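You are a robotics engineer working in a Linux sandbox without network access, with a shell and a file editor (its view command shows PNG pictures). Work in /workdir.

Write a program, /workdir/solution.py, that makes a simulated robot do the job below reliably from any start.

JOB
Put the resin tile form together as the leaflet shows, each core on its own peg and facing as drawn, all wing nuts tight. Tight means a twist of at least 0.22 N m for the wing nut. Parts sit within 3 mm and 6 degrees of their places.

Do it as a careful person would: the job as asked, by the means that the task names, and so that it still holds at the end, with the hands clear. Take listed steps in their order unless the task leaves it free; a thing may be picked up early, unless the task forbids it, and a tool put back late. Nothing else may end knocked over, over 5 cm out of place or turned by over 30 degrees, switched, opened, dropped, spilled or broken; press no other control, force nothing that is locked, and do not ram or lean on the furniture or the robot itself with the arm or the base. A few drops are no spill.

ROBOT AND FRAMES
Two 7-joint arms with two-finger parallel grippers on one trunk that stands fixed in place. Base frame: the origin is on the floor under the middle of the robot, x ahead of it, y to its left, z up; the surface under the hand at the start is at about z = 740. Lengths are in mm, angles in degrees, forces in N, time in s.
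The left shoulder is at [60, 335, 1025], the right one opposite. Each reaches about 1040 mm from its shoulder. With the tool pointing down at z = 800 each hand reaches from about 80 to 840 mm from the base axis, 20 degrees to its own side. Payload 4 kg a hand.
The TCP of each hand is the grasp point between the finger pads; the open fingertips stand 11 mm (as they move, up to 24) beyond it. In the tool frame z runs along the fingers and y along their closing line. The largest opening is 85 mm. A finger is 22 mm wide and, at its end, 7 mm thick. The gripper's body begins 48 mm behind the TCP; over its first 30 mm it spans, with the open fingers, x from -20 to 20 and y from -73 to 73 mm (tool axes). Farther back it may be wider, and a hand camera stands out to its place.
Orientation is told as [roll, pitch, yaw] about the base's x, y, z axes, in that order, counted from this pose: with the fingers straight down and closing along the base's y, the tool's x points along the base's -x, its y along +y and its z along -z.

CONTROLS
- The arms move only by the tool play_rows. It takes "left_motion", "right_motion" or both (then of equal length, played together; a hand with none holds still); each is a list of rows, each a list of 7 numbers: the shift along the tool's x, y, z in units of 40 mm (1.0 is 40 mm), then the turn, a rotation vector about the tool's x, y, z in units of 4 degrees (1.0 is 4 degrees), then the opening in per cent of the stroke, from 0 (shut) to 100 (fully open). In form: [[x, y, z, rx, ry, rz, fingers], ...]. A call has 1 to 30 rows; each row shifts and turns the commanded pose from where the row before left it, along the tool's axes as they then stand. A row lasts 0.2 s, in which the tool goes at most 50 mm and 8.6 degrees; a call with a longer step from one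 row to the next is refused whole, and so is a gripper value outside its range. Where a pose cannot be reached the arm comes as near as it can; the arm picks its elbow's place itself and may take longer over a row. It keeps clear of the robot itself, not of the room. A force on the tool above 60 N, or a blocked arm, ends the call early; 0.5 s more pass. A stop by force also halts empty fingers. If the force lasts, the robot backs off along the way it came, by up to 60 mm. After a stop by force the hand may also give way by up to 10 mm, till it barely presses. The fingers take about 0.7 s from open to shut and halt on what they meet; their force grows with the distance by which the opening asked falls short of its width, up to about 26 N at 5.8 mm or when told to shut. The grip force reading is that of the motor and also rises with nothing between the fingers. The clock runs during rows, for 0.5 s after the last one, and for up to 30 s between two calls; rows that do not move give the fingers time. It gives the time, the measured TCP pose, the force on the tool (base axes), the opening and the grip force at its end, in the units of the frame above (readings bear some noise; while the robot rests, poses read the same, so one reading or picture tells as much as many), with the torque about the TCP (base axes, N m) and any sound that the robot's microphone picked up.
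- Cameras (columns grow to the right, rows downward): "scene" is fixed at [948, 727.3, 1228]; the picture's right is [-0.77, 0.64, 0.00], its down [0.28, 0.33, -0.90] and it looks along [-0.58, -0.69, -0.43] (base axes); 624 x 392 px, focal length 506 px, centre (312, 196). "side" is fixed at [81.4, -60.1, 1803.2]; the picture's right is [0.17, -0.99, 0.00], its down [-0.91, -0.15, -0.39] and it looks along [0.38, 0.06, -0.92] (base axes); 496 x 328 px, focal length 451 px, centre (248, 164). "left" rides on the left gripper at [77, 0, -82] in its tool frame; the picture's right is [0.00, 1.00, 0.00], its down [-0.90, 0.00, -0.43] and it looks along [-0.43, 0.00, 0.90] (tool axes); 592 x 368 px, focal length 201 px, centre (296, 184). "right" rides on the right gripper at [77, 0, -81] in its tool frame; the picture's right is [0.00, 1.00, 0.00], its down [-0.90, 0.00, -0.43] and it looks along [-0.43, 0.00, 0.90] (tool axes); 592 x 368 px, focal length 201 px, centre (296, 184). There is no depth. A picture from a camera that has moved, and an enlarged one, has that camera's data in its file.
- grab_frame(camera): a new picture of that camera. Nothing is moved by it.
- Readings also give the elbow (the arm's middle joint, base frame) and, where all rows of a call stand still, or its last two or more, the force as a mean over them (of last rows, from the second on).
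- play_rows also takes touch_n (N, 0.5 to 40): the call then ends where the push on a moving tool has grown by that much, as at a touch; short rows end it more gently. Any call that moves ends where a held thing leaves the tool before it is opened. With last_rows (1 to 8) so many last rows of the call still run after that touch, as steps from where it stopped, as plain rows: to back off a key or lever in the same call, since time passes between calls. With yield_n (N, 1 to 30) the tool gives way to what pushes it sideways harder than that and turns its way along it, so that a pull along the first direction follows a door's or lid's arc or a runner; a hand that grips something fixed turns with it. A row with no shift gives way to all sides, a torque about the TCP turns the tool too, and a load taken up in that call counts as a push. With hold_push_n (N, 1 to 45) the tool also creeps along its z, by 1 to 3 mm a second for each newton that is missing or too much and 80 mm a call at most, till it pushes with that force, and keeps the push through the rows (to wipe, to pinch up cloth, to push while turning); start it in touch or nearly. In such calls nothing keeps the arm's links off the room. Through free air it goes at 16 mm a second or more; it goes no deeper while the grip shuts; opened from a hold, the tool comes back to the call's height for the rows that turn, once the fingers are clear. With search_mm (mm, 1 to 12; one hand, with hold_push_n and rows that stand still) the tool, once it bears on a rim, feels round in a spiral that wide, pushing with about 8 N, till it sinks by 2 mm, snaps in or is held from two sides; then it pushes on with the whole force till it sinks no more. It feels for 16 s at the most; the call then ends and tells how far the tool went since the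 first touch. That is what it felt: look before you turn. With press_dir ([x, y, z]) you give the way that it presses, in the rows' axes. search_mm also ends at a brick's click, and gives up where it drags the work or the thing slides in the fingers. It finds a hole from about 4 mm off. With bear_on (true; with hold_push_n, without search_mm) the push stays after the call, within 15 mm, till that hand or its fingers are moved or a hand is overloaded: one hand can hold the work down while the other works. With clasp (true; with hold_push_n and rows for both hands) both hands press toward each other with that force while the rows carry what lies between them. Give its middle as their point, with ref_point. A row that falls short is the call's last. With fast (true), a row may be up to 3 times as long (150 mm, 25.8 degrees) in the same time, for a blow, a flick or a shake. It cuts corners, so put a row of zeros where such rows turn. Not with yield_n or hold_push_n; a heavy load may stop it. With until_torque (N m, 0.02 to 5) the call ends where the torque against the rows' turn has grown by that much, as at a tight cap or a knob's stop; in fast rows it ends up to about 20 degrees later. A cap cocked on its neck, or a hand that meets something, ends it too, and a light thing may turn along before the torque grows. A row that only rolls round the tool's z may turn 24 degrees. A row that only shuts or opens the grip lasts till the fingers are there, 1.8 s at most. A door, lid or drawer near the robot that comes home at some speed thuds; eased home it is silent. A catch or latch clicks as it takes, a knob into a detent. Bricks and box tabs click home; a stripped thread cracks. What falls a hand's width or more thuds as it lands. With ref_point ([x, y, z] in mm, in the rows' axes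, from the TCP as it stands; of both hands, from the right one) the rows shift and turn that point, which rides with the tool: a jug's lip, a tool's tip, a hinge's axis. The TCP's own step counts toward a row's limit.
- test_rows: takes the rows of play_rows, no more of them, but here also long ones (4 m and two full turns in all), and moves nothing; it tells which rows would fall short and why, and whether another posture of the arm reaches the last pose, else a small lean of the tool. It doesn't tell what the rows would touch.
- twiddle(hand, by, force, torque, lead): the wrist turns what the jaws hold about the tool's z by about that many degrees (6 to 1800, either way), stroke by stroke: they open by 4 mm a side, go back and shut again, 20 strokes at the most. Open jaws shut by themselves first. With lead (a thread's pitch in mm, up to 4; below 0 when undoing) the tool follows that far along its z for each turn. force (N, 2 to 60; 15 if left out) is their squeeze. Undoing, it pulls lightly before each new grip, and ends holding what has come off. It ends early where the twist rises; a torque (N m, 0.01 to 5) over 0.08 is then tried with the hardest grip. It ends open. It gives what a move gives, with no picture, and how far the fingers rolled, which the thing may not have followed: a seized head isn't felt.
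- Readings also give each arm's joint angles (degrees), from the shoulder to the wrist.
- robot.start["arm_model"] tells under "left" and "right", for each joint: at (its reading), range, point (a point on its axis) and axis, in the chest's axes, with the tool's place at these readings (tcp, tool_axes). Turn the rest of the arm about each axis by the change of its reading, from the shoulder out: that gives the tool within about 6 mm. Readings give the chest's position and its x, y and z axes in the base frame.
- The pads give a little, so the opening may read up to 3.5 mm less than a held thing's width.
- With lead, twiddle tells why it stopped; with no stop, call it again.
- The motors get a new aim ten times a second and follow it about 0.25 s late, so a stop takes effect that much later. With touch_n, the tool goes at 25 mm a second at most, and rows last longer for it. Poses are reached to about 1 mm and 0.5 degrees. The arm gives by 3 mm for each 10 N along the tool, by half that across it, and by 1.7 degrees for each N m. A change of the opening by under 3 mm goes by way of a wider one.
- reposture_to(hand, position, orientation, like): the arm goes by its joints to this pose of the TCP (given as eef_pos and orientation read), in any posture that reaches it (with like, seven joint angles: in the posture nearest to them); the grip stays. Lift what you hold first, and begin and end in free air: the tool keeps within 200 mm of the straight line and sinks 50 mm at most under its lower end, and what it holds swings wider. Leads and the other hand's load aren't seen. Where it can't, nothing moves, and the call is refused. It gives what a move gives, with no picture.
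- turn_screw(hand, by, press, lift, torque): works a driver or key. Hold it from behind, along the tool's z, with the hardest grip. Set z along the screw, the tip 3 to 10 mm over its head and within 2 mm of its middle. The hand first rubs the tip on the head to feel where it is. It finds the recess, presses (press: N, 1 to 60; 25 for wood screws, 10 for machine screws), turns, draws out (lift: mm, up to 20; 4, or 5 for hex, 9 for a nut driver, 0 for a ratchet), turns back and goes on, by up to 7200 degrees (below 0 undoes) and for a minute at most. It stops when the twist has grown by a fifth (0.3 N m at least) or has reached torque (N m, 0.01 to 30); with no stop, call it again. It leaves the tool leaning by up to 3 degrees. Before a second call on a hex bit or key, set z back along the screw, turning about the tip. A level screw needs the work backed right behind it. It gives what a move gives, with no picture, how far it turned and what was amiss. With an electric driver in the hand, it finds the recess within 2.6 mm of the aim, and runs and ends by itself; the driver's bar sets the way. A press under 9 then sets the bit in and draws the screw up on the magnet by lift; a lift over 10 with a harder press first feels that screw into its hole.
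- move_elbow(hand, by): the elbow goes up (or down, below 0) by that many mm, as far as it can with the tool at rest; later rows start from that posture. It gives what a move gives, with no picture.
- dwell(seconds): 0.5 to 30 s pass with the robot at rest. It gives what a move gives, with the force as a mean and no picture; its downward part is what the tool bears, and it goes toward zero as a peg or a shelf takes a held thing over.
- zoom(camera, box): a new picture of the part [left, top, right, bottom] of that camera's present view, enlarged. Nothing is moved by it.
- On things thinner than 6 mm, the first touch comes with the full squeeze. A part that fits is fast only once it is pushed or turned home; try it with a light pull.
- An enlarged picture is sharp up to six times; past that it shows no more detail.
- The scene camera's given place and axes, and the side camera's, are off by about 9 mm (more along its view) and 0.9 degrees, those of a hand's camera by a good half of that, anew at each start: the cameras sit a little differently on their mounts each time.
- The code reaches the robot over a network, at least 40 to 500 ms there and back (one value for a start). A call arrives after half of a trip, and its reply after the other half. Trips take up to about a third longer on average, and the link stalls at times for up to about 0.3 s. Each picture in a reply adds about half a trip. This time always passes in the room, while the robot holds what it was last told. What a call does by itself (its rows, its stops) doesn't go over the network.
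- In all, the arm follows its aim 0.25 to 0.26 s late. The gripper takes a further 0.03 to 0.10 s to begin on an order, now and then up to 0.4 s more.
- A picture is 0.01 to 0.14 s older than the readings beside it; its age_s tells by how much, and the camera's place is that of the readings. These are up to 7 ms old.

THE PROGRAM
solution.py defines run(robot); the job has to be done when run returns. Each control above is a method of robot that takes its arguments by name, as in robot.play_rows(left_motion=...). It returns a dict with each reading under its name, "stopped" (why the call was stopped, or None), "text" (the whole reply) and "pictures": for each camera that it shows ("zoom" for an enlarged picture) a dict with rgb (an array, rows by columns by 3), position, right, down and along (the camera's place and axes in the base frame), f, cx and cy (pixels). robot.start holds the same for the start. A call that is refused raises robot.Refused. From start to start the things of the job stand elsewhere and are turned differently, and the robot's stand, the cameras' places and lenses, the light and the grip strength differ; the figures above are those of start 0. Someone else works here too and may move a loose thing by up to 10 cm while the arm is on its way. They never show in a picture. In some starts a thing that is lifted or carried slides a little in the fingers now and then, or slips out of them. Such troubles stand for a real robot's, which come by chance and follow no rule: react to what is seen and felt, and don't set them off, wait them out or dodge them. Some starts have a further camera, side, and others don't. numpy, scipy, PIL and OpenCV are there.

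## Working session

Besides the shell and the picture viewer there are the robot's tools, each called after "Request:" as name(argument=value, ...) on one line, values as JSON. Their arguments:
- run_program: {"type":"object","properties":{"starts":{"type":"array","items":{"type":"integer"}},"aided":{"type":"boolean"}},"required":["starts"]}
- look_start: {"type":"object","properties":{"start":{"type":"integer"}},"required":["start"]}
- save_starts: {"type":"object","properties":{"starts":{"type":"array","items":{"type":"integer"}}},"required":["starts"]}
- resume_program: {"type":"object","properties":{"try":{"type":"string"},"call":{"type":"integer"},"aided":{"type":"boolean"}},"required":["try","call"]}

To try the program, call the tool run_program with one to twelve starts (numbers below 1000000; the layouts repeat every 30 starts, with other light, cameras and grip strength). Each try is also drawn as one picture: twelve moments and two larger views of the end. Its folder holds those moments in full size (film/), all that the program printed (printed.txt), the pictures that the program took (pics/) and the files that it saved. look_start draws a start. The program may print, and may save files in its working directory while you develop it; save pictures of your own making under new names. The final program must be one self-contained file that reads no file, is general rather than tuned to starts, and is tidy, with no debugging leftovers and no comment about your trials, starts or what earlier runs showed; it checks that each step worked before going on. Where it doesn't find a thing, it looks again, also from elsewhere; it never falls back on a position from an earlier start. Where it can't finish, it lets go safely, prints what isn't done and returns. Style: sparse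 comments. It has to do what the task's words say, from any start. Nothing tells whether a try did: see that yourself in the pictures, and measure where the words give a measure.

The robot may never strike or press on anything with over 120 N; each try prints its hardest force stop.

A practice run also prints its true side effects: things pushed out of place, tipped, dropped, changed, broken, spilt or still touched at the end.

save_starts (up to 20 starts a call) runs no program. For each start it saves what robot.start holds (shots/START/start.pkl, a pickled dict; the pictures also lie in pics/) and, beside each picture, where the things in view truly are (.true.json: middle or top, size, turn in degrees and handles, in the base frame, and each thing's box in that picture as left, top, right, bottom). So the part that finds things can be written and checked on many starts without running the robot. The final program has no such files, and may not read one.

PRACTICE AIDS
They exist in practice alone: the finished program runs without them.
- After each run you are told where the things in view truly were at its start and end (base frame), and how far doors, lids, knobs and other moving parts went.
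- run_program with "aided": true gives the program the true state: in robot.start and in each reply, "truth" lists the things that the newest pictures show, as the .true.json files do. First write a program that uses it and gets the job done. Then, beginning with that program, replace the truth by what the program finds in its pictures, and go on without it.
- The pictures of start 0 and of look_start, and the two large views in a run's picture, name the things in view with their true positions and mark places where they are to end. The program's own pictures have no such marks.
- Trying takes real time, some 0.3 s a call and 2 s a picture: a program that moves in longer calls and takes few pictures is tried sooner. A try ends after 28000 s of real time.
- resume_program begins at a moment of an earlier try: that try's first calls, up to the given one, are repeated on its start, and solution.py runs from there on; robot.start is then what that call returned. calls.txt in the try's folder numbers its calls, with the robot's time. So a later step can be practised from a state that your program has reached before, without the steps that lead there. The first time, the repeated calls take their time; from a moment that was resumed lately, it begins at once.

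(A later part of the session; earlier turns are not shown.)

```bash
cd /workdir; cat src/c_arm.py
```

```text
# ---------------------------------------------------------------- arms

def camera_pose(picture):
    u, _, v = np.linalg.svd(np.array([picture['right'], picture['down'], picture['along']]).T)
    return pose(picture['position'], u @ v)


class Arm:
    def __init__(self, robot, name):
        self.robot, self.name, self.reading = robot, name, robot.start
        self.side = 1 if name == 'left' else -1
        self.aim, self.opening = self.tool, 85.0
        self.held = self.grasp = self.span = None
        model = robot.start['arm_model'][name]
        joints = np.array(model['point']) + robot.start['chest position']
        self.shoulder = joints[1]
        self.upper = np.linalg.norm(joints[3] - joints[1])
        self.fore = np.linalg.norm(joints[5] - joints[3])
        self.hand = np.linalg.norm(np.array(model['tcp']) - model['point'][5])
        self.lens = robot.start['pictures'][name]
        self.mount = inverse(self.tool) @ camera_pose(self.lens)
        self.mount_error = np.eye(4)
        self.limit = 560
        self.home = pose([380, self.side * 480, 1030], tool_turn(ORIGIN, self.side * 90))

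    def read(self, key):
        return np.array(self.reading[f'{self.name}_{key}'], float)

    @property
    def tool(self):
        R = Rotation.from_euler('xyz', self.read('orientation'), degrees=True).as_matrix()
        return pose(self.read('eef_pos'), R @ DOWN)

    @property
    def width(self):
        return float(self.read('grip_width'))

    @property
    def twist(self):
        return self.side * self.read('joint angles')[6]

    @property
    def torque(self):
        return self.read('wrist_torque')[2]

    def posture(self, tools):
        """Wrist place, spare reach, wrist bend and wrist twist at tool poses, with the elbow up and out."""
        x, y, z, p = np.moveaxis(tools[..., :3, :], -1, 0)
        wrist = p - self.hand * z
        length, e = np.linalg.norm(wrist - self.shoulder, axis=-1), unit(wrist - self.shoulder)
        spare = np.minimum(self.upper + self.fore - length, length - 270)
        d = np.minimum(length, self.upper + self.fore - 0.1)[..., None]
        along = (self.upper ** 2 - self.fore ** 2 + d ** 2) / (2 * d)
        up = unit(Z - e * e[..., 2:])
        up = unit(up - 0.47 * self.side * np.cross(e, up))
        forearm = e * (d - along) - up * np.sqrt(np.maximum(self.upper ** 2 - along ** 2, 0))
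        return wrist, spare, angle(forearm, z), np.degrees(np.arctan2(-(forearm * y).sum(-1), (forearm * x).sum(-1)))

    def strain(self, tools):
        """A cost for nearness to the arm's limits; infinite out of reach."""
        wrist, spare, bend, twist = self.posture(tools)
        reached = ((spare > 5) & (bend > 22) & (bend < 113) & (np.abs(twist) < 160)
                   & ((wrist[..., 0] > 240) | (wrist[..., 2] > 1010)) & (self.side * wrist[..., 1] > -240)
                   & (self.side * wrist[..., 1] < self.limit) & (self.side * tools[..., 1, 3] < self.limit))
        cost = sum(np.maximum(excess, 0) / 15 for excess in (30 - spare, np.abs(twist) - 135, 40 - bend, bend - 103))
        return np.where(reached, cost, np.inf)

    def reach(self, tools):
        """The strain of getting to tool poses from above."""
        return np.maximum(self.strain(tools), self.strain(shifted(tools, 110 * Z)))

    def route(self, goals, step, spin):
        """Poses from the present aim through the goals, turning the way that keeps the wrist in its range."""
        poses, twist = [self.aim], self.twist
        for goal in goals:
            (lean0, yaw0), (lean1, yaw1) = lean_and_yaw(poses[-1][:3, :3]), lean_and_yaw(goal[:3, :3])
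            yaw = wrap(yaw1 - yaw0)
            if apart(poses[-1], goal)[1] > 10:
                wanted = twist - self.posture(goal)[3]
                yaw = wanted + wrap(yaw - wanted)
            twist -= yaw
            start, shift = poses[-1][:3, 3], goal[:3, 3] - poses[-1][:3, 3]
            count = int(max(np.linalg.norm(shift) / step, (abs(yaw) + np.linalg.norm(lean1 - lean0)) / spin)) + 1
            poses += [pose(start + s * shift, tool_turn(lean0 + s * (lean1 - lean0), yaw0 + s * yaw))
                      for s in np.arange(1, count + 1) / count]
        return np.array(poses)

    def row(self, shift=ORIGIN, spin=ORIGIN):
        return [float(v) for v in (*shift / 40, *spin / 4, min(self.opening / 0.85, 100))]

    def rows(self, poses):
        return [self.row(T[:3, 3], turn_vector(T[:3, :3])) for T in inverse(poses[:-1]) @ poses[1:]]

    def play(self, rows, **options):
        """Returns whether a touch, a twist or a search cut the rows short; any other stop is trouble."""
        for first in range(0, len(rows), 30):
            batch = rows[first:first + 30]
            self.reading = self.robot.play_rows(**{f'{self.name}_motion': batch}, **options)
            for row in np.array(batch):
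                self.aim = self.aim @ pose(40 * row[:3], turn(4 * row[3:6]))
            stopped = self.reading['stopped']
            self.follow(stopped or 'hold_push_n' in options)
            if stopped and ('left the tool' in stopped or not {'touch_n', 'until_torque', 'hold_push_n'} & set(options)):
                raise Trouble(stopped)
            if stopped:
                return True
        return False

    def follow(self, cut_short):
        """Keeps the aim in step with the robot's own, which is not told."""
        distance, turned = apart(self.aim, self.tool)
        if (distance > 7 or turned > 1.2) and not cut_short: log('resync', self.name, P(inverse(self.aim) @ self.tool), v=2)  #dbg
        if turned > 1.2 or 'now the measured one' in self.reading['text']:
            self.aim = self.tool
        elif distance > 7 or cut_short:
            self.aim = pose(self.tool[:3, 3], self.aim[:3, :3])

    def can_follow(self, goals):
        for step, spin in ((100, 20), (200, 40), (400, 80), (800, 160)):
            rows = self.rows(self.route(goals, step, spin))
            if len(rows) <= 30:
                break
        try:
            text = self.robot.test_rows(**{f'{self.name}_motion': rows})['text']
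            self.last = text  #dbg
            if 'every row is in reach' not in text: log('unreachable', P(goals[-1]), np.round(self.posture(goals[-1])[1:]), text[-230:], v=2)  #dbg
            return 'every row is in reach' in text
        except self.robot.Refused:
            return False

    def go(self, *goals, step=30, spin=8, **options):
        return self.play(self.rows(self.route(goals, step, spin)) + [self.row()], **options)

    def feel(self, goal, way, far, near, force):
        """Passes through the poses that lie these distances from the goal; returns whether it touched anything.

        It takes its bearings between the far and the near ones, as a slow move ends truer than a fast one.
        """
        def through(distances):
            return self.play(self.rows(np.array([self.aim, *shifted(goal, np.outer(distances, way))])), touch_n=force)
        if through(far):
            return True
        log('bearings', P(inverse(self.aim) @ self.tool), v=2)  #dbg
        self.aim = self.tool
        return through(near)

    def withdraw(self, distance):
        self.go(self.aim @ pose(-distance * Z), step=12)

    def lift(self, height):
        """Raises what is held; returns whether it came freely."""
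        return not self.go(shifted(self.aim, height * Z), step=5, touch_n=12)

    def feel_for_hole(self):
        self.play([self.row()] * 3, hold_push_n=8, search_mm=3, press_dir=[float(v) for v in -self.tool[2, :3]])

    def spin(self, point, by, step, **options):
        """Turns about the upright line through a point."""
        turns = pose(R=turn(np.outer(np.linspace(0, by, int(abs(by) / step) + 2), Z)))
        return self.play(self.rows(pose(point) @ turns @ pose(-point) @ self.aim), **options)

    def screw(self, by, step, **options):
        """Turns clockwise about the tool's axis and follows a thread down."""
        count = int(by / step) + 1
        return self.play([self.row(by / count / 360 * THREAD * Z, by / count * Z)] * count, **options)

    def grip(self, opening):
        self.opening = opening
        self.play([self.row()])

    @property
    def load(self):
        """The pose of the held thing."""
        return self.tool @ inverse(self.grasp)

    @property
    def boxes(self):
        return gripper_boxes(max(self.opening, self.width), 1)

    def lowest(self, tools):
        """The height of the lowest point of the gripper and of what it holds."""
        points = [box_corners(*box) for box in self.boxes]
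        points += [apply(inverse(self.grasp), self.held.shape.corners)] if self.held else []
        return (tools[..., 2, :3] @ np.vstack(points).T).min(-1) + tools[..., 2, 3]

    def pixels(self, tools, points):
        to_camera = inverse(tools @ self.mount @ self.mount_error)[..., None, :3, :]
        q = (to_camera[..., :3] @ points[..., None])[..., 0] + to_camera[..., 3]
        return q[..., :2] / np.maximum(q[..., 2:], 1) * self.lens['f'] + [self.lens['cx'], self.lens['cy']]

    def framing(self, tools, points):
        """A cost for how small the points show; infinite if they are cut off or lie behind the fingers."""
        size = np.array(self.lens['rgb'].shape[1::-1])
        finger_row = self.pixels(np.eye(4), np.array([[11.0, 0, 13]]))[0, 1]
        uv = self.pixels(tools, points)
        free = ((uv > 0) & (uv < [size[0], min(finger_row, size[1])])).all((-1, -2))
        span = np.ptp(uv, axis=-2) / size
        return np.where(free, np.log(span.max(-1) / span.min(-1)), np.inf)

    def picture(self, points):
        """An enlarged picture that takes in the points."""
        size = np.array(self.lens['rgb'].shape[1::-1])
        uv = np.clip(self.pixels(self.tool, points), 0, size)
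        half = size / 2 * np.clip((np.ptp(uv, axis=0) / size).max(), 1 / 6, 1)
        middle = np.clip((uv.min(0) + uv.max(0)) / 2, half, size - half)
        box = [float(v) for v in (*(middle - half), *(middle + half))]
        return View(self.robot.zoom(camera=self.name, box=box)['pictures']['zoom'], self)

    def pictures(self, shape, T, margin):
        """Pictures of a shape at about this pose, of a long one in two halves."""
        low, high = shape.bounds + [[-margin], [margin]]
        halves = [(low, high)] if shape.radius < 100 else [(low, high * [0.1, 1, 1]), (low * [0.1, 1, 1], high)]
        return [self.picture(apply(T, box_corners(*half))) for half in halves]
```

```bash
cd /workdir; cat src/d_vision.py
```

```text
# ---------------------------------------------------------------- seeing

BINS = 12
COLOURS = {'red': (3, 14, 0.3, 1), 'green': (120, 22, 0.33, 1), 'yellow': (48, 15, 0.4, 1),
           'blue': (217, 25, 0.25, 1), 'pink': (335, 35, 0.03, 0.6), 'grey': (0, 180, 0, 0.27)}
LOOSE = np.diag([0.05, 0.05, 0.05, 0.005, 0.005, 0.005])
LEVEL = np.diag([0.05, 0.05, 20, 200, 200, 0.005])
FLAT = np.diag([0.05, 0.05, 1e5, 1e6, 1e6, 0.005])
random = np.random.default_rng(0)


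class View:
    def __init__(self, picture, arm):
        self.rgb, self.f, self.arm = picture['rgb'], float(picture['f']), arm
        self.middle = np.array([picture['cx'], picture['cy']]) - 0.5
        self.size = np.array(self.rgb.shape[1::-1])
        self.tool = camera_pose(picture) @ inverse(arm.mount)
        self.fingers = Thing(fingers(round(arm.width)), self.tool)
        self.known = np.zeros(len(self.edges[0]), np.float32)

    @property
    def camera(self):
        return self.tool @ self.arm.mount @ self.arm.mount_error

    def project(self, points):
        q = apply(inverse(self.camera), points)
        return q[..., :2] / np.maximum(q[..., 2:], 1) * self.f + self.middle

    def rays(self, uv):
        uv = (np.asarray(uv, float) - self.middle) / self.f
        return np.concatenate([uv, np.ones_like(uv[..., :1])], -1) @ self.camera[:3, :3].T

    def on_level(self, uv, z):
        rays, eye = self.rays(uv), self.camera[:3, 3]
        return eye + rays * ((z - eye[2]) / np.minimum(rays[..., 2], -1e-3))[..., None]

    def shows(self, uv):
        u, v = uv[..., 0], uv[..., 1]
        return (u > 1) & (v > 1) & (u < self.size[0] - 2) & (v < self.size[1] - 2)

    def covers(self, poses, edges):
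        """Which of the poses may bring some of the edges into the picture."""
        q = apply(inverse(self.camera), poses[:, :3, 3])
        margin = self.f * np.linalg.norm(edges[:, 0], axis=1).max() / np.maximum(q[:, 2:], 1)
        return np.flatnonzero((np.abs(self.project(poses[:, :3, 3]) - self.size / 2) < self.size / 2 + margin).all(1))

    def pixel(self, uv):
        return tuple(np.clip(uv[..., k] + 0.5, 0, int(self.size[k]) - 1).astype(int) for k in (1, 0))

    def edges(self):
        """Edge points: places, directions, strengths, and for each pixel and direction the nearest one."""
        lab = cv2.cvtColor(self.rgb.astype(np.float32) / 255, cv2.COLOR_RGB2Lab)
        lab = cv2.GaussianBlur(lab, (0, 0), 0.9 + self.f / 2500)
        gx, gy = (cv2.Scharr(lab, cv2.CV_32F, *order) / 32 for order in ((1, 0), (0, 1)))
        xx, yy, xy = ((a * b).sum(2) for a, b in ((gx, gx), (gy, gy), (gx, gy)))
        slope = np.sqrt((xx + yy + np.hypot(xx - yy, 2 * xy)) / 2)
        across = np.arctan2(2 * xy, xx - yy) / 2
        floor = max(2.5 * np.median(slope), 0.7)
        v, u = np.nonzero(slope > floor)
        normal = np.array([np.sin(across[v, u]), np.cos(across[v, u])])
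        here = slope[v, u]
        back, on, *aside = (ndimage.map_coordinates(slope, [v, u] + k * normal, order=1, mode='nearest')
                            for k in (-1, 1, -4, 4, -6, 6))
        crest = (here > back) & (here >= on) & (np.minimum(*aside[:2]) < 0.6 * here) & (np.max(aside, 0) < 4 * here)
        offset = (back - on) / np.minimum(back + on - 2 * here, -1e-6) / 2
        places = ([v, u] + offset * normal)[::-1].T[crest]
        v, u = v[crest], u[crest]
        directions = across[v, u] + np.pi / 2
        nearest = np.zeros((BINS, *slope.shape), np.uint16)
        for k in range(BINS):
            chosen = np.flatnonzero(np.abs(np.cos(directions - k * np.pi / BINS)) > np.cos(1.1 * np.pi / BINS))
            if len(chosen):
                blank = np.ones(slope.shape, np.uint8)
                blank[v[chosen], u[chosen]] = 0
                labels = cv2.distanceTransformWithLabels(blank, cv2.DIST_L2, 5, labelType=cv2.DIST_LABEL_PIXEL)[1]
                nearest[k] = 1 + chosen[labels - 1]
        strengths = np.minimum(here[crest] / (3 * floor), 1)
        return (np.vstack([[-1e4, -1e4], places]).astype(np.float32), np.append(0, directions),
                np.append(0, strengths).astype(np.float32), nearest)

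    def hsv(self):
        return cv2.cvtColor(cv2.GaussianBlur(self.rgb.astype(np.float32) / 255, (0, 0), 1), cv2.COLOR_RGB2HSV)

    def coloured(self, colour, uv):
        hue, saturation, value = np.moveaxis(self.hsv[self.pixel(uv)], -1, 0)
        middle, spread, least, most = COLOURS[colour]
        return (np.abs(wrap(hue - middle)) <= spread) & (saturation >= least) & (saturation <= most)

    def discount(self, things):
        """Marks the edge points that known things account for."""
        masks = np.zeros((BINS, *self.rgb.shape[:2]), np.uint8)
        for thing in (self.fingers, *things):
            shape = thing.shape
            if thing is self.fingers or shape is LEAFLET:
                for solid, mask in itertools.product(shape.solids, masks):
                    cv2.fillConvexPoly(mask, cv2.convexHull(self.project(apply(thing.T, solid.corners)).astype(np.int32)), 1)
            elif len(self.covers(thing.T[None], shape.edges)):
                match = self.match(shape.edges, thing.T[None])
                point, tangent = shape.edges[match.weight[0] > 0, :2].transpose(1, 0, 2)
                ends = self.project(apply(thing.T, point[:, None] + tangent[:, None] * [[-0.5], [0.5]] * shape.spacing))
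                bins = np.arctan2(*(ends[:, 1] - ends[:, 0]).T[::-1]) * BINS / np.pi
                width = 2 + int(2.5 * self.f / max(np.median(match.place[2]), 100))
                for k, mask in enumerate(masks):
                    cv2.polylines(mask, ends[np.abs((bins - k + BINS / 2) % BINS - BINS / 2) < 1.2].astype(np.int32), False, 1, width)
        places, directions = self.edges[:2]
        self.known = masks[(np.rint(directions * BINS / np.pi).astype(int) % BINS, *self.pixel(places))].astype(np.float32)

    def match(self, edges, poses):
        """For each pose and edge sample: place and image normal (camera axes), miss, weight, strength."""
        local = inverse(self.camera) @ poses
        R, p = local[:, :3, :3].astype(np.float32), local[:, :3, 3:].astype(np.float32)
        point, tangent, first, second, worth = edges.astype(np.float32).transpose(1, 2, 0)
        q, t = (R @ point + p).transpose(1, 0, 2), (R @ tangent).transpose(1, 0, 2)
        eye = -(p.transpose(0, 2, 1) @ R)[:, 0]
        a, b = (eye @ n > (n * point).sum(0) for n in (first, second))
        depth = np.maximum(q[2], 1)
        x, y = q[0] / depth, q[1] / depth
        dx, dy = t[0] - x * t[2], t[1] - y * t[2]
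        length = np.hypot(dx, dy) + 1e-6
        uv = np.stack([x, y], -1) * self.f + self.middle.astype(np.float32)
        weight = np.where(a, np.where(b, worth[0], worth[1]), b * worth[2]) * length
        places, _, strengths, nearest = self.edges
        k = nearest[(np.rint(np.arctan2(dy, dx) * BINS / np.pi).astype(int) % BINS, *self.pixel(uv))]
        gap = places[k] - uv
        nx, ny = -dy / length, dx / length
        across = gap[..., 0] * nx + gap[..., 1] * ny
        miss = np.hypot(across, np.maximum(np.abs(gap[..., 0] * ny - gap[..., 1] * nx) - 1, 0))
        scale = depth / self.f
        return Match(q, np.stack([nx, ny, -nx * x - ny * y]), across * scale, miss * scale, scale,
                     weight * self.shows(uv), weight, strengths[k], self.known[k])


class Match(collections.namedtuple('Match', 'place normal across miss scale weight whole strength known')):
    def credit(self, slack):
        return self.strength * np.exp(-0.5 * self.miss ** 2 / (float(slack) ** 2 + (0.7 * self.scale) ** 2))

    def equations(self, slack, camera, pivots):
        """Least-squares terms for a shift and a turn about the pivots, in base axes."""
        normal = np.moveaxis(self.normal, 0, -1) @ camera[:3, :3].T
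        lever = apply(camera, np.moveaxis(self.place, 0, -1)) - pivots[:, None]
        rows = np.concatenate([normal, np.radians(np.cross(lever, normal))], -1)
        weighted = (rows * (self.weight * self.credit(slack) * (1 - 0.75 * self.known))[..., None]).transpose(0, 2, 1)
        return weighted @ rows, (weighted @ self.across[..., None])[..., 0]


def hidden(points, eye, things):
    covered = np.zeros(len(points), bool)
    for thing in things:
        local = inverse(thing.T)
        start, end = apply(local, points), apply(local, eye)
        for solid in thing.shape.solids:
            depth = start @ solid.planes[:, :3].T + solid.planes[:, 3] + 0.4
            rate = (end - start) @ solid.planes[:, :3].T + 1e-9
            enter = np.where(rate < 0, -depth / rate, 0).max(1, initial=0)
            covered |= enter < np.where(rate > 0, -depth / rate, 1).min(1, initial=1)
    return covered


def moved(poses, steps):
    result = poses.copy()
    result[:, :3, :3] = turn(steps[:, 3:]) @ poses[:, :3, :3]
    result[:, :3, 3] += steps[:, :3]
    return result


def align(poses, sights, slacks, stiffness):
    """Pulls poses onto the edges in the views. sights pairs each view with the model edges to use."""
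    total = np.zeros((len(poses), 6))
    for slack in slacks:
        A, b = np.tile(stiffness, (len(poses), 1, 1)), -total @ stiffness
        for view, edges in sights:
            k = view.covers(poses, edges)
            terms = view.match(edges, poses[k]).equations(slack, view.camera, poses[k, :3, 3])
            A[k] += terms[0]
            b[k] += terms[1]
        step = np.linalg.solve(A, b[..., None])[..., 0]
        poses, total = moved(poses, step), total + step
    return poses


def rate(shape, poses, sights, slack):
    """For each pose: the share of its edges and colour that the views bear out, and the sum of the evidence.

    Edges that known things account for tell nothing, and lengthwise edges alone are not enough.
    """
    (found, expected, whole), (tinted, seen) = np.zeros((3, len(poses), 2)), np.zeros((2, len(poses)))
    inside = (poses[:, :3, :3] @ shape.inside.T + poses[:, :3, 3:]).transpose(0, 2, 1)
    for view, edges in sights:
        k = view.covers(poses, edges)
        if not len(k):
            continue
        match, groups = view.match(edges, poses[k]), (np.abs(edges[:, 1, :1]) < [2, 0.95]).astype(np.float32)
        credit = match.weight * match.credit(slack)
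        found[k] += credit * (1 - match.known) @ groups
        expected[k] += (match.weight - credit * match.known) @ groups
        whole[k] = np.maximum(whole[k], match.whole @ groups)
        if shape.colour:
            uv = view.project(inside[k])
            tinted[k] += (view.coloured(shape.colour, uv) & view.shows(uv)).sum(1)
            seen[k] += view.shows(uv).sum(1)
    expected = np.maximum(expected, 0.6 * whole + 0.1)
    score = (found / expected + [0, 0.15]).min(1)
    score *= np.minimum(0.3 + tinted / np.maximum(seen, 1), 1) if shape.colour else 1
    return score, (score - 0.3) * expected[:, 0]


def in_sight(shape, T, views, others=()):
    points, sights = apply(T, shape.edges[:, 0]), []
    for view in views:
        framed = np.flatnonzero(view.shows(view.project(points)))
        if len(framed):
            edges = shape.edges.copy()
            blockers = [Thing(shape, T), view.fingers, *others]
            edges[framed[hidden(points[framed], view.camera[:3, 3], blockers)], 4] = 0
            sights.append((view, edges))
    return sights


def fit(shape, T, views, others=(), slacks=(2, 1), stiffness=LOOSE):
    """Refines a pose that is roughly right."""
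    for stage in (np.repeat(slacks, 3), (0.6, 0.5, 0.4, 0.3, 0.3, 0.3)):
        sights = in_sight(shape, T, views, others)
        if not sights:
            return Thing(shape, T)
        T = align(T[None], sights, stage, stiffness)[0]
    score, evidence = rate(shape, T[None], sights, 0.5)
    return Thing(shape, T, score[0], evidence[0])


def guesses(shape, view, allowed, count, floors):
    """Poses that lay a random edge of the shape onto a random edge point of the view."""
    places, directions, strengths, _ = view.edges
    along = np.column_stack([np.cos(directions), np.sin(directions)])
    spots = view.on_level(places, np.mean(floors))
    chance = strengths * (1 - 0.95 * view.known) * allowed(spots, shape.radius + 10).astype(float)
    if not chance.any():
        return []
    if shape.colour:
        aside = 3 * along[:, ::-1] * [1, -1]
        chance *= 0.05 + (view.coloured(shape.colour, places + aside) | view.coloured(shape.colour, places - aside))
    k = random.choice(len(places), count, p=chance / chance.sum())
    R = np.array(shape.rests)[random.integers(len(shape.rests), size=count)]
    tilt = random.normal(size=(count, 3)) * [1, min(1, 15 / shape.radius), 0]
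    R = turn(tilt * random.choice([0, 0, 15, 40], (count, 1))) @ R
    sample = shape.sketch[random.integers(len(shape.sketch), size=(count, 4))]
    ahead = np.abs(np.einsum('hj,hkj->hk', R[:, 2], sample[:, :, 1])) - 0.3 * np.einsum('hj,hkj->hk', R[:, 2], sample[:, :, 2])
    point, tangent = np.einsum('hij,hkj->khi', R, sample[np.arange(count), ahead.argmin(1), :2])
    height = random.choice(floors, count) - (R[:, 2] @ shape.corners.T).min(1) + point[:, 2]
    spot = view.on_level(places[k], height)
    way = view.on_level(places[k] + along[k], height) - spot
    yaw = np.degrees(np.arctan2(way[:, 1], way[:, 0]) - np.arctan2(tangent[:, 1], tangent[:, 0]))
    spin = turn(np.outer(yaw + random.choice([0, 180], count), Z))
    poses = np.tile(np.eye(4), (count, 1, 1))
    poses[:, :3, :3], poses[:, :3, 3] = spin @ R, spot - np.einsum('hij,hj->hi', spin, point)
    return poses[allowed(poses[:, :3, 3])]


def distinct(shape, poses, scores, count, spacing):
    """The best poses that differ from each other."""
    marks = np.vstack([0.6 * np.diag(shape.bounds[1]), np.ones(3)])
    twins = pose(R=shape.symmetries) @ marks
    corners, scores, chosen = poses @ marks, scores.copy(), []
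    while len(chosen) < count and scores.max() > 0:
        chosen.append(scores.argmax())
        near = np.flatnonzero(np.linalg.norm(poses[:, :3, 3] - poses[chosen[-1], :3, 3], axis=1) < spacing)
        gaps = np.linalg.norm(corners[near, None] - poses[chosen[-1]] @ twins, axis=2).max(2).min(1)
        scores[near[gaps < spacing]] = 0
    return poses[chosen]


def likeliest(shape, poses, sights, slack, count):
    scores = [rate(shape, poses[first:first + 400], sights, slack)[0] for first in range(0, len(poses), 400)]
    return poses[np.argsort(-np.concatenate(scores))[:count]]


def supported(shape, poses, others):
    """Whether both halves of the shape lie on something."""
    if not others:
        return np.ones(len(poses), bool)
    (low, high), obstacles = shape.bounds, Obstacles.of(others)
    halves = np.array([[(low, high * [0, 1, 1])], [(low * [0, 1, 1], high)]])
    return np.maximum(*(obstacles.clearance(poses, half, 9) for half in halves)) < 7


def search(shape, views, allowed, floors, others=(), count=6, effort=1.0, spacing=3):
    """Likely poses of a shape, the best first. allowed tells which centres may be."""
    sights, seeds, found = [(view, shape.sketch) for view in views], [], []
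    coarse = 1.5 + shape.radius / 50
    for view in views:
        view.discount(others)
    for sight in sights:
        poses = guesses(shape, sight[0], allowed, int(8000 * effort), floors)
        if len(poses):
            poses = likeliest(shape, poses, [(sight[0], shape.sketch[::4])], coarse, len(poses) // 8 + 100)
            poses = likeliest(shape, poses, [sight], coarse, 200)
            seeds.append(distinct(shape, poses, rate(shape, poses, sights, coarse)[0], 20 + 40 // len(views), 3))
    if seeds:
        poses = align(np.concatenate(seeds), sights, coarse * np.array([2, 2, 1.5, 1]), 4 * LOOSE)
        scores = rate(shape, poses, sights, coarse / 2)[0] * supported(shape, poses, others)
        poses = align(poses[np.argsort(-scores)[:150]], sights, coarse * np.array([1, 0.7, 0.5, 0.4]), 4 * LOOSE)
        scores = rate(shape, poses, sights, 0.8)[0] * allowed(poses[:, :3, 3]) * supported(shape, poses, others)
        found = [fit(shape, T, views, others, (1,)) for T in distinct(shape, poses, scores, count, spacing)]
    return sorted(found, key=lambda thing: -thing.evidence)


def calibrate(sightings, arms):
    """Finds the plate's pose and how the cameras sit on the hands from several views of the plate."""
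    local, weights = [], []
    for view, T in sightings:
        match = view.match(in_sight(PLATE, T, [view])[0][1], T[None])
        weights.append(np.linalg.cholesky(match.equations(0.5, view.camera, T[None, :3, 3])[0][0] + LOOSE).T)
        local.append(inverse(view.camera) @ T)
    first = sightings[0][1]
    start = np.append(first[:3, 3], np.degrees(np.arctan2(first[1, 0], first[0, 0])))

    def misfit(values):
        plate, errors = pose(values[:3], turn(values[3] * Z)), values[4:].reshape(-1, 6)
        for arm, error in zip(arms, errors):
            arm.mount_error = pose(error[:3], turn(error[3:]))
        terms = [(errors / [6, 6, 6, 0.6, 0.6, 0.6]).ravel()]
        for (view, _), seen, weight in zip(sightings, local, weights):
            T = view.camera @ seen
            terms.append(weight @ np.append(T[:3, 3] - plate[:3, 3], turn_vector(T[:3, :3] @ plate[:3, :3].T)))
        return np.concatenate(terms)

    values = least_squares(misfit, np.append(start, np.zeros(6 * len(arms))), loss='soft_l1', f_scale=3).x
    misfit(values)
    return pose(values[:3], turn(values[3] * Z))


def fit_leaflet(view, plate):
    """The leaflet leans on its stand somewhere behind the plate and faces it."""
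    grid = np.array(list(itertools.product(range(200, 400, 8), range(-160, 161, 8), range(-120, -59, 3))))
    poses = plate @ pose(grid * [1, 1, 0] + 105 * Z, turn(grid[:, 2:] * Z) @ LEAFLET.rests[0])
    sights = [(view, LEAFLET.sketch)]
    poses = align(likeliest(LEAFLET, poses, sights, 3, 200), sights, (3, 2.5, 2, 2, 1.5, 1, 1, 1), LEVEL)
    return fit(LEAFLET, poses[rate(LEAFLET, poses, sights, 0.8)[1].argmax()], [view], (), (1,), LEVEL)


def read_plan(view, leaflet):
    """Where the leaflet's plan puts each core and how it is turned, in the form's frame."""
    cell = np.array(list(itertools.product(np.arange(-19, 19.1, 0.5), np.arange(-19, 19.1, 0.5), [0])))
    radius, goals = np.linalg.norm(cell, axis=1), {}
    lab = cv2.cvtColor(view.rgb.astype(np.float32) / 255, cv2.COLOR_RGB2Lab)
    for peg in PEGS:
        uv = view.project(apply(leaflet, PLAN + PLAN_SCALE * (cell + peg * Y) @ turn(90 * Z).T))
        colours = lab[view.pixel(uv)]
        inner, outer = (np.linalg.norm(colours - np.median(colours[ring], 0), axis=1) for ring in (radius < 5, radius > 18))
        drawn = (inner < outer) & (radius < 18)
        core = max(CORES, key=lambda core: view.coloured(core.colour, uv[radius < 5]).sum())
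        if not view.shows(uv).all() or not 0.15 < drawn.mean() < 0.6:
            continue

        def likeness(yaw):
            points = (cell - cell[drawn].mean(0)) @ turn(yaw * Z)
            return (drawn == np.any([solid.depth(points) < 0 for solid in core.solids], 0)).mean()
        yaw = max(range(0, 360, 90 if core.keys > 1 else 45), key=likeness)
        log(core.name, yaw, np.array([likeness(a) for a in range(0, 360, 90 if core.keys > 1 else 45)][:4]), v=2)  #dbg
        if likeness(yaw) > 0.9:
            goals[core] = pose([0, peg, 28], turn(yaw * Z))
    return goals
```

```bash
cd /workdir; cat src/e_planner.py
```

```text
# ---------------------------------------------------------------- planning

GAP = 2.5
Plan = collections.namedtuple('Plan', 'cost arm grasp width target choice slant', defaults=(None,) * 5 + (np.eye(4),))
NO_PLAN = Plan(np.inf)


class Obstacles:
    def __init__(self, solids):
        self.frames, self.halves = (np.array(column) for column in zip(*solids))

    @classmethod
    def of(cls, things):
        return cls([(thing.T @ solid.box, solid.half) for thing in things for solid in thing.shape.solids])

    def clearance(self, frames, boxes, cap):
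        """For each frame, the least gap between the obstacles and boxes that ride in it."""
        boxes, gaps = np.broadcast_to(boxes, (len(frames), *boxes.shape[-3:])), np.full(len(frames), float(cap))
        for first in range(0, len(frames), 400):
            local = inverse(frames[first:first + 400])[:, None] @ self.frames
            middle, half = boxes[first:first + 400].mean(2), np.ptp(boxes[first:first + 400], axis=2) / 2
            spread = np.einsum('hmij,mj->hmi', np.abs(local[..., :3, :3]), self.halves)
            offset = local[:, :, None, :3, 3] - middle[:, None]
            rough = (np.abs(offset) - spread[:, :, None] - half[:, None]).max(-1)
            h, m, b = np.nonzero(rough < cap)
            R = local[h, m, :3, :3]
            own = R.transpose(0, 2, 1)
            axes = np.concatenate([own] + [unit(np.cross(axis, own)) for axis in (X, Y, Z)], 1)
            gap = (np.abs(axes @ offset[h, m, b, :, None]) - np.abs(axes) @ half[h, b, :, None]
                   - np.abs(axes @ R) @ self.halves[m, :, None])[..., 0]
            np.minimum.at(gaps, first + h, np.maximum(rough[h, m, b], gap.max(1)))
        return gaps

    def gripper_clearance(self, tools, widths, gap=GAP, cap=3):
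        kinds, kind = np.unique(np.broadcast_to(widths, len(tools)), return_inverse=True)
        boxes = np.array([gripper_boxes(width, gap) for width in kinds]).reshape(-1, 9, 2, 3)
        return self.clearance(tools, boxes[kind], cap)

    def room(self, shape, poses):
        """How much free space there is around a shape that lies at these poses."""
        level = pose(poses[:, :3, 3], turn(swing(poses[:, :3, :3] @ poses[0, 2, :3], Z)) @ poses[:, :3, :3])
        sideways = 1 - np.abs(poses[0, 2, :3]).round()
        room = np.zeros(len(poses))
        for margin in (1, 6, 12, 20, 30, 45, 65):
            box = shape.bounds + np.outer([-1, 1], (margin + 3) * sideways - 3)
            room[self.clearance(level, box[None], 1) > 0] = margin
        return room


@functools.lru_cache
def grasps(shape):
    """Tool poses in the shape's frame, the widths held, and a cost for how insecure each is."""
    found = []
    for pinch in shape.pinches:
        steps = [np.linspace(-h, h, 2 * int(np.ceil(h / 2)) + 1) for h in pinch.half]
        patch = np.array(list(itertools.product(*steps)))
        first = X if abs(pinch.axis @ Z) > 0.9 else Z
        for pitch, side in itertools.product(range(0, 360, 10), (1, -1)):
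            z, y = turn(pinch.axis * pitch) @ first, side * pinch.axis
            R = np.column_stack([np.cross(y, z), y, z])
            for aside, depth in itertools.product((0, 4, -4, 8, -8), (2.5, 3.5, 5, 6.5, 8, 10, 12, 16, 21)):
                q = (patch @ R)[:, ::2] - [aside, 0]
                q = q[np.abs(q[:, 0]) < 10.5]
                if not len(q):
                    continue
                tip = q[:, 1].min() + depth
                q = q[q[:, 1] < tip]
                bite = np.minimum(tip - q[:, 1], 11 - np.abs(q[:, 0])).max()
                cost = pinch.penalty + 6 / bite + 4 / np.sqrt(1 + q.var(0).sum()) + abs(aside) / 10
                for offset in pinch.offsets:
                    p = pinch.middle + offset * X + R @ [aside, 0, tip - fingertip(pinch.width)]
                    found.append((pose(p, R), pinch.width, cost + abs(offset) * shape.radius / 5000))
    poses, widths, costs = (np.array(column) for column in zip(*found))
    body = np.array([gripper_boxes(width)[4:] for width in widths])
    clear = Obstacles.of([Thing(shape, np.eye(4))]).clearance(poses, body, 4) >= 4
    return poses[clear], widths[clear], costs[clear]


def with_twins(shape, poses, *columns):
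    twins = pose(R=shape.symmetries[::1 + len(shape.symmetries) // 20])
    return (twins[:, None] @ poses).reshape(-1, 4, 4), *(np.tile(column, len(twins)) for column in columns)


def rests_of(shape):
    """Every rotation at which the shape lies still, one for each upward direction, and how far from right it is."""
    rests = (shape.rests[:, None] @ shape.symmetries).reshape(-1, 3, 3)
    rests = rests[np.unique(rests[:, 2].round(2) + 0.0, axis=0, return_index=True)[1]]
    return rests, angle(rests[:, None, 2], shape.symmetries[:, 2]).min(1)


def nearest_rest(shape, T):
    """The pose turned into the nearest rest, and how far from right that rest is."""
    rests, wrong = rests_of(shape)
    k = angle(rests[:, 2], T[2, :3]).argmin()
    return pose(T[:3, 3], turn(swing(T[:3, :3] @ rests[k, 2], Z)) @ T[:3, :3]), wrong[k]


def tilt_cost(tools, limit=62):
    tilt = angle(tools[..., :3, 2], -Z)
    return np.where(tilt > limit, np.inf, (tilt / 30) ** 2)


class Planner:
    """Chooses how to take one thing and where to bring it."""

    def __init__(self, thing, others, board, arms, shunned):
        self.thing, self.shape, self.board, self.arms, self.shunned = thing, thing.shape, board, arms, shunned
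        self.obstacles = Obstacles.of(others)

    def snugness(self, tools, widths):
        gap = self.obstacles.gripper_clearance(tools, widths)
        cost = np.where(gap < 0.3, np.inf, 0.5 * (3 - gap))
        for tool in self.shunned:
            distance, turned = apart(tools, tool)
            cost += 3 * ((distance < 15) & (turned < 25))
        return cost

    def picks(self, arm, slant):
        """The grasps that can take the thing where it lies, the best first."""
        poses, widths, costs = with_twins(self.shape, *grasps(self.shape))
        tools = self.thing.T @ poses @ slant
        costs = costs + tilt_cost(tools) + arm.reach(tools)
        open_ = np.flatnonzero(np.isfinite(costs))
        costs[open_] += self.snugness(tools[open_], widths[open_])
        order = np.argsort(costs)[:np.isfinite(costs).sum()]
        return poses[order], widths[order], costs[order]

    def best(self, arm, picks, targets, bound=np.inf):
        """The cheapest pair of a grasp and a target; targets gives poses and their costs for some grasps."""
        plan = Plan(bound)
        for first in range(0, len(picks[0]), 60):
            poses, widths, costs = (column[first:first + 60] for column in picks)
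            if costs[0] >= plan.cost:
                break
            places, extra = targets(poses)
            costs = costs[:, None] + extra
            i, k = np.nonzero(costs < plan.cost)
            tools = places[i, k] @ poses[i]
            costs = costs[i, k] + arm.reach(tools)
            order = np.argsort(costs)[:min(800, (costs < plan.cost).sum())]
            if len(order):
                costs = costs[order] + self.snugness(tools[order], widths[i[order]])
                i, k = i[order[costs.argmin()]], k[order[costs.argmin()]]
                if costs.min() < plan.cost:
                    plan = Plan(costs.min(), arm, poses[i], widths[i], places[i, k], k)
        return plan if plan.arm else NO_PLAN

    def goal_targets(self, goals):
        limit = 9 if self.shape is NUT else 36

        def targets(poses):
            places = np.broadcast_to(goals, (len(poses), *goals.shape))
            return places, 2 * tilt_cost(places @ poses[:, None], limit)
        return targets

    def spots(self):
        """Free places on the mat that both hands reach: poses without their height, and costs."""
        grid = np.array(list(itertools.product(range(-140, 120, 20), range(-260, 261, 20), [MAT])), float)
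        points = apply(self.board, grid)
        hovering = pose(points[:, None] + 30 * Z, tool_turn(ORIGIN, np.arange(0, 360, 45)))
        reach = sum(np.minimum(arm.strain(hovering).min(1), 3) for arm in self.arms)
        found = []
        for yaw in range(0, 360, 30):
            R = self.board[:3, :3] @ turn(yaw * Z)
            poses = pose(points - self.shape.bounds[0, 2] * Z, R)
            footprint = grid[:, None] + self.shape.corners @ turn(yaw * Z).T
            on_mat = ((footprint[..., :2] > BOARD.bounds[0, :2] + 20) & (footprint[..., :2] < BOARD.bounds[1, :2] - 20))
            room = self.obstacles.room(self.shape, poses) * on_mat.all((1, 2))
            costs = np.where(room < 12, np.inf, reach + 40 / np.maximum(room, 1) + np.abs(grid[:, 1]) / 300)
            for _ in range(3):
                k = costs.argmin()
                found.append((pose(points[k], R), costs[k]))
                costs[np.linalg.norm(points - points[k], axis=1) < 90] = np.inf
        return [np.array(column) for column in zip(*found)]

    def righting(self, places):
        """The cost of gripping the thing at these places aslant from its top end, as it takes to stand it up."""
        top = unit(places[..., :3, 2] * [1, 1, 0] + 1e-3 * X)
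        z, y = -unit(Z + 1.1 * top), np.cross(Z, top)
        tools = pose(places[..., :3, 3] - 35 * z, np.stack([np.cross(y, z), y, z], -1)).reshape(-1, 4, 4)
        costs = np.min([arm.reach(tools @ pose(R=R)) for arm in self.arms for R in spins(Z, 2)], 0)
        return np.minimum(costs + self.snugness(tools, 40), 10).reshape(places.shape[:-2])

    def rest_targets(self):
        """Targets on the mat; those that leave the thing nearer to the right way up cost less."""
        spots, spot_costs = self.spots
        rests, wrong = rests_of(self.shape)
        later = spot_costs + self.righting(spots @ pose(10 * Z, rests[:, None])) * (wrong[:, None] > 10)
        ways = np.array(list(itertools.product((0, 0.5, 1), (0.5, 4, 10))))
        leans, drops = ways[:, 0] * self.shape.topples, ways[:, 1]

        def targets(poses):
            axes = np.einsum('rij,nj->nri', rests, poses[:, :3, 2])
            tilts = angle(axes, -Z)
            ranks = wrong + tilts / 3 + 1000 * (tilts > 60 + self.shape.topples)
            r = ranks.argmin(1)
            back = unit(np.cross(axes[np.arange(len(r)), r], -Z))
            R = turn(back[:, None] * leans[:, None]) @ rests[r, None]
            places = pose((drops - (R[..., 2, :] @ self.shape.corners.T).min(-1))[..., None] * Z, R)
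            costs = wrong[r, None] / 6 + tilt_cost(places @ poses[:, None]) + 1.5 * ways[:, 0] ** 2 + drops * (1 / 3 + leans / 100)
            return ((spots[:, None] @ places[:, None]).reshape(len(r), -1, 4, 4),
                    (later[r, :, None] + costs[:, None]).reshape(len(r), -1))
        return targets

    def onward(self, arm, targets):
        """The best target for the thing as the arm holds it now."""
        return self.best(arm, (arm.grasp[None], np.array([arm.span]), np.zeros(1)), targets)

    def plan(self, goals):
        """Straight to a goal if that goes well, else to a better place on the mat.

        Where the fingers cannot be set square to the thing they are slanted; it comes square as they shut.
        """
        detour = 4 + 3 * self.thing.moves
        for roll in (0, 8, -8, 16, -16):
            slant = pose(20 * Z, turn(roll * X)) @ pose(-20 * Z)
            picks = {arm: self.picks(arm, slant) for arm in self.arms}
            plan = min((self.best(arm, picks[arm], self.goal_targets(goals)) for arm in self.arms), key=lambda p: p.cost)
            if plan.cost > 4 + detour and any(len(costs) for _, _, costs in picks.values()):
                targets = self.rest_targets()
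                relay = min((self.best(arm, picks[arm], targets, plan.cost - detour) for arm in self.arms), key=lambda p: p.cost)
                plan = relay._replace(choice=None) if relay.arm else plan
            if plan.arm:
                return plan._replace(slant=slant)
        return NO_PLAN

    def meetings(self, giver, taker):
        """Poses for the giving hand, each with the other hand's grasp; the best first."""
        poses, widths, costs = grasps(self.shape)
        upright = np.isfinite(tilt_cost(poses, 35))
        poses, widths, costs = with_twins(self.shape, poses[upright], widths[upright], (costs + tilt_cost(poses))[upright])
        hand = Obstacles([(giver.grasp @ pose(box.mean(0)), np.ptp(box, axis=0) / 2) for box in giver.boxes])
        gaps = hand.gripper_clearance(poses, widths, 8, 25)
        costs = np.where(gaps < 8, np.inf, costs + (25 - gaps) / 8)
        k = np.argsort(costs)[:12]
        leans = np.array([lean * heading(way) for lean in (25, 45, 60) for way in range(0, 360, 30)])
        turns = tool_turn(leans[:, None], np.arange(0, 360, 15)).reshape(-1, 3, 3) @ giver.grasp[:3, :3].T
        places = pose(np.array([[[430, 0, 980]], [[500, 0, 960]]]), turns).reshape(-1, 4, 4)
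        costs = costs[k]
        for arm, tools in ((giver, places[:, None] @ giver.grasp), (taker, places[:, None] @ poses[k])):
            costs = costs + arm.strain(tools) + tilt_cost(tools, 70) + 6 * (1 + arm.side * tools[..., 1, 2])
        for tool in self.shunned:
            costs += 3 * (apart(places @ giver.grasp, tool)[1] < 25)[:, None]
        for i in np.argsort(costs.min(1))[:20]:
            j = k[costs[i].argmin()]
            if costs[i].min() < np.inf and self.obstacles.gripper_clearance((places[i] @ poses[j])[None], 85, cap=30)[0] >= 30:
                yield places[i] @ giver.grasp, Plan(costs[i].min(), taker, poses[j], widths[j])

    def slide(self):
        """Where to press on the thing, and by what to slide it."""
        T, box, plan = self.thing.T, self.shape.bounds[None], NO_PLAN
        shifts = np.array([length * heading(way) for length in (12, 30, 60, 110) for way in range(0, 360, 10)])
        start = self.obstacles.clearance(shifted(T, 2 * Z)[None], box, 1)[0]
        least = np.min([self.obstacles.clearance(shifted(T, part * shifts + 2 * Z), box, 1) for part in (0.15, 0.4, 0.7, 1)], 0)
        room = self.obstacles.room(self.shape, shifted(nearest_rest(self.shape, T)[0], shifts + Z))
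        ends = self.thing.centre + shifts
        far = np.min([np.linalg.norm((ends - arm.shoulder)[:, :2], axis=1) for arm in self.arms], 0)
        x, y, _ = apply(inverse(self.board), ends).T
        costs = (60 / (room + 2) + np.maximum(far - 680, 0) / 20 + np.linalg.norm(shifts, axis=1) / 60 + np.abs(y) / 200
                 + 100 * (least < min(start, 0) - 0.5) + 100 * (x < BOARD.bounds[0, 0]))
        shift = shifts[costs.argmin()]
        top = np.append(self.thing.centre[:2], self.thing.corners[:, 2].max())
        leans = np.array([ORIGIN] + [lean * heading(way) for lean in (15, 30) for way in range(0, 360, 45)])
        tools = (pose(top, tool_turn(leans[:, None], np.arange(0, 360, 15))) @ pose(-fingertip(0) * Z)).reshape(-1, 4, 4)
        tools = shifted(tools, np.outer(11 * np.abs(tools[:, 2, 0]) + 7.5 * np.abs(tools[:, 2, 1]), Z))
        gaps = np.minimum(*(self.obstacles.gripper_clearance(shifted(tools, by), 0, 0, 6) for by in (-2 * Z, shift)))
        for arm in self.arms:
            costs = arm.reach(tools) + arm.reach(shifted(tools, shift)) + 4 * tilt_cost(tools) + (6 - gaps) / 2
            if costs.min() < plan.cost:
                plan = Plan(costs.min(), arm, inverse(T) @ tools[costs.argmin()])
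        return plan, shift
```

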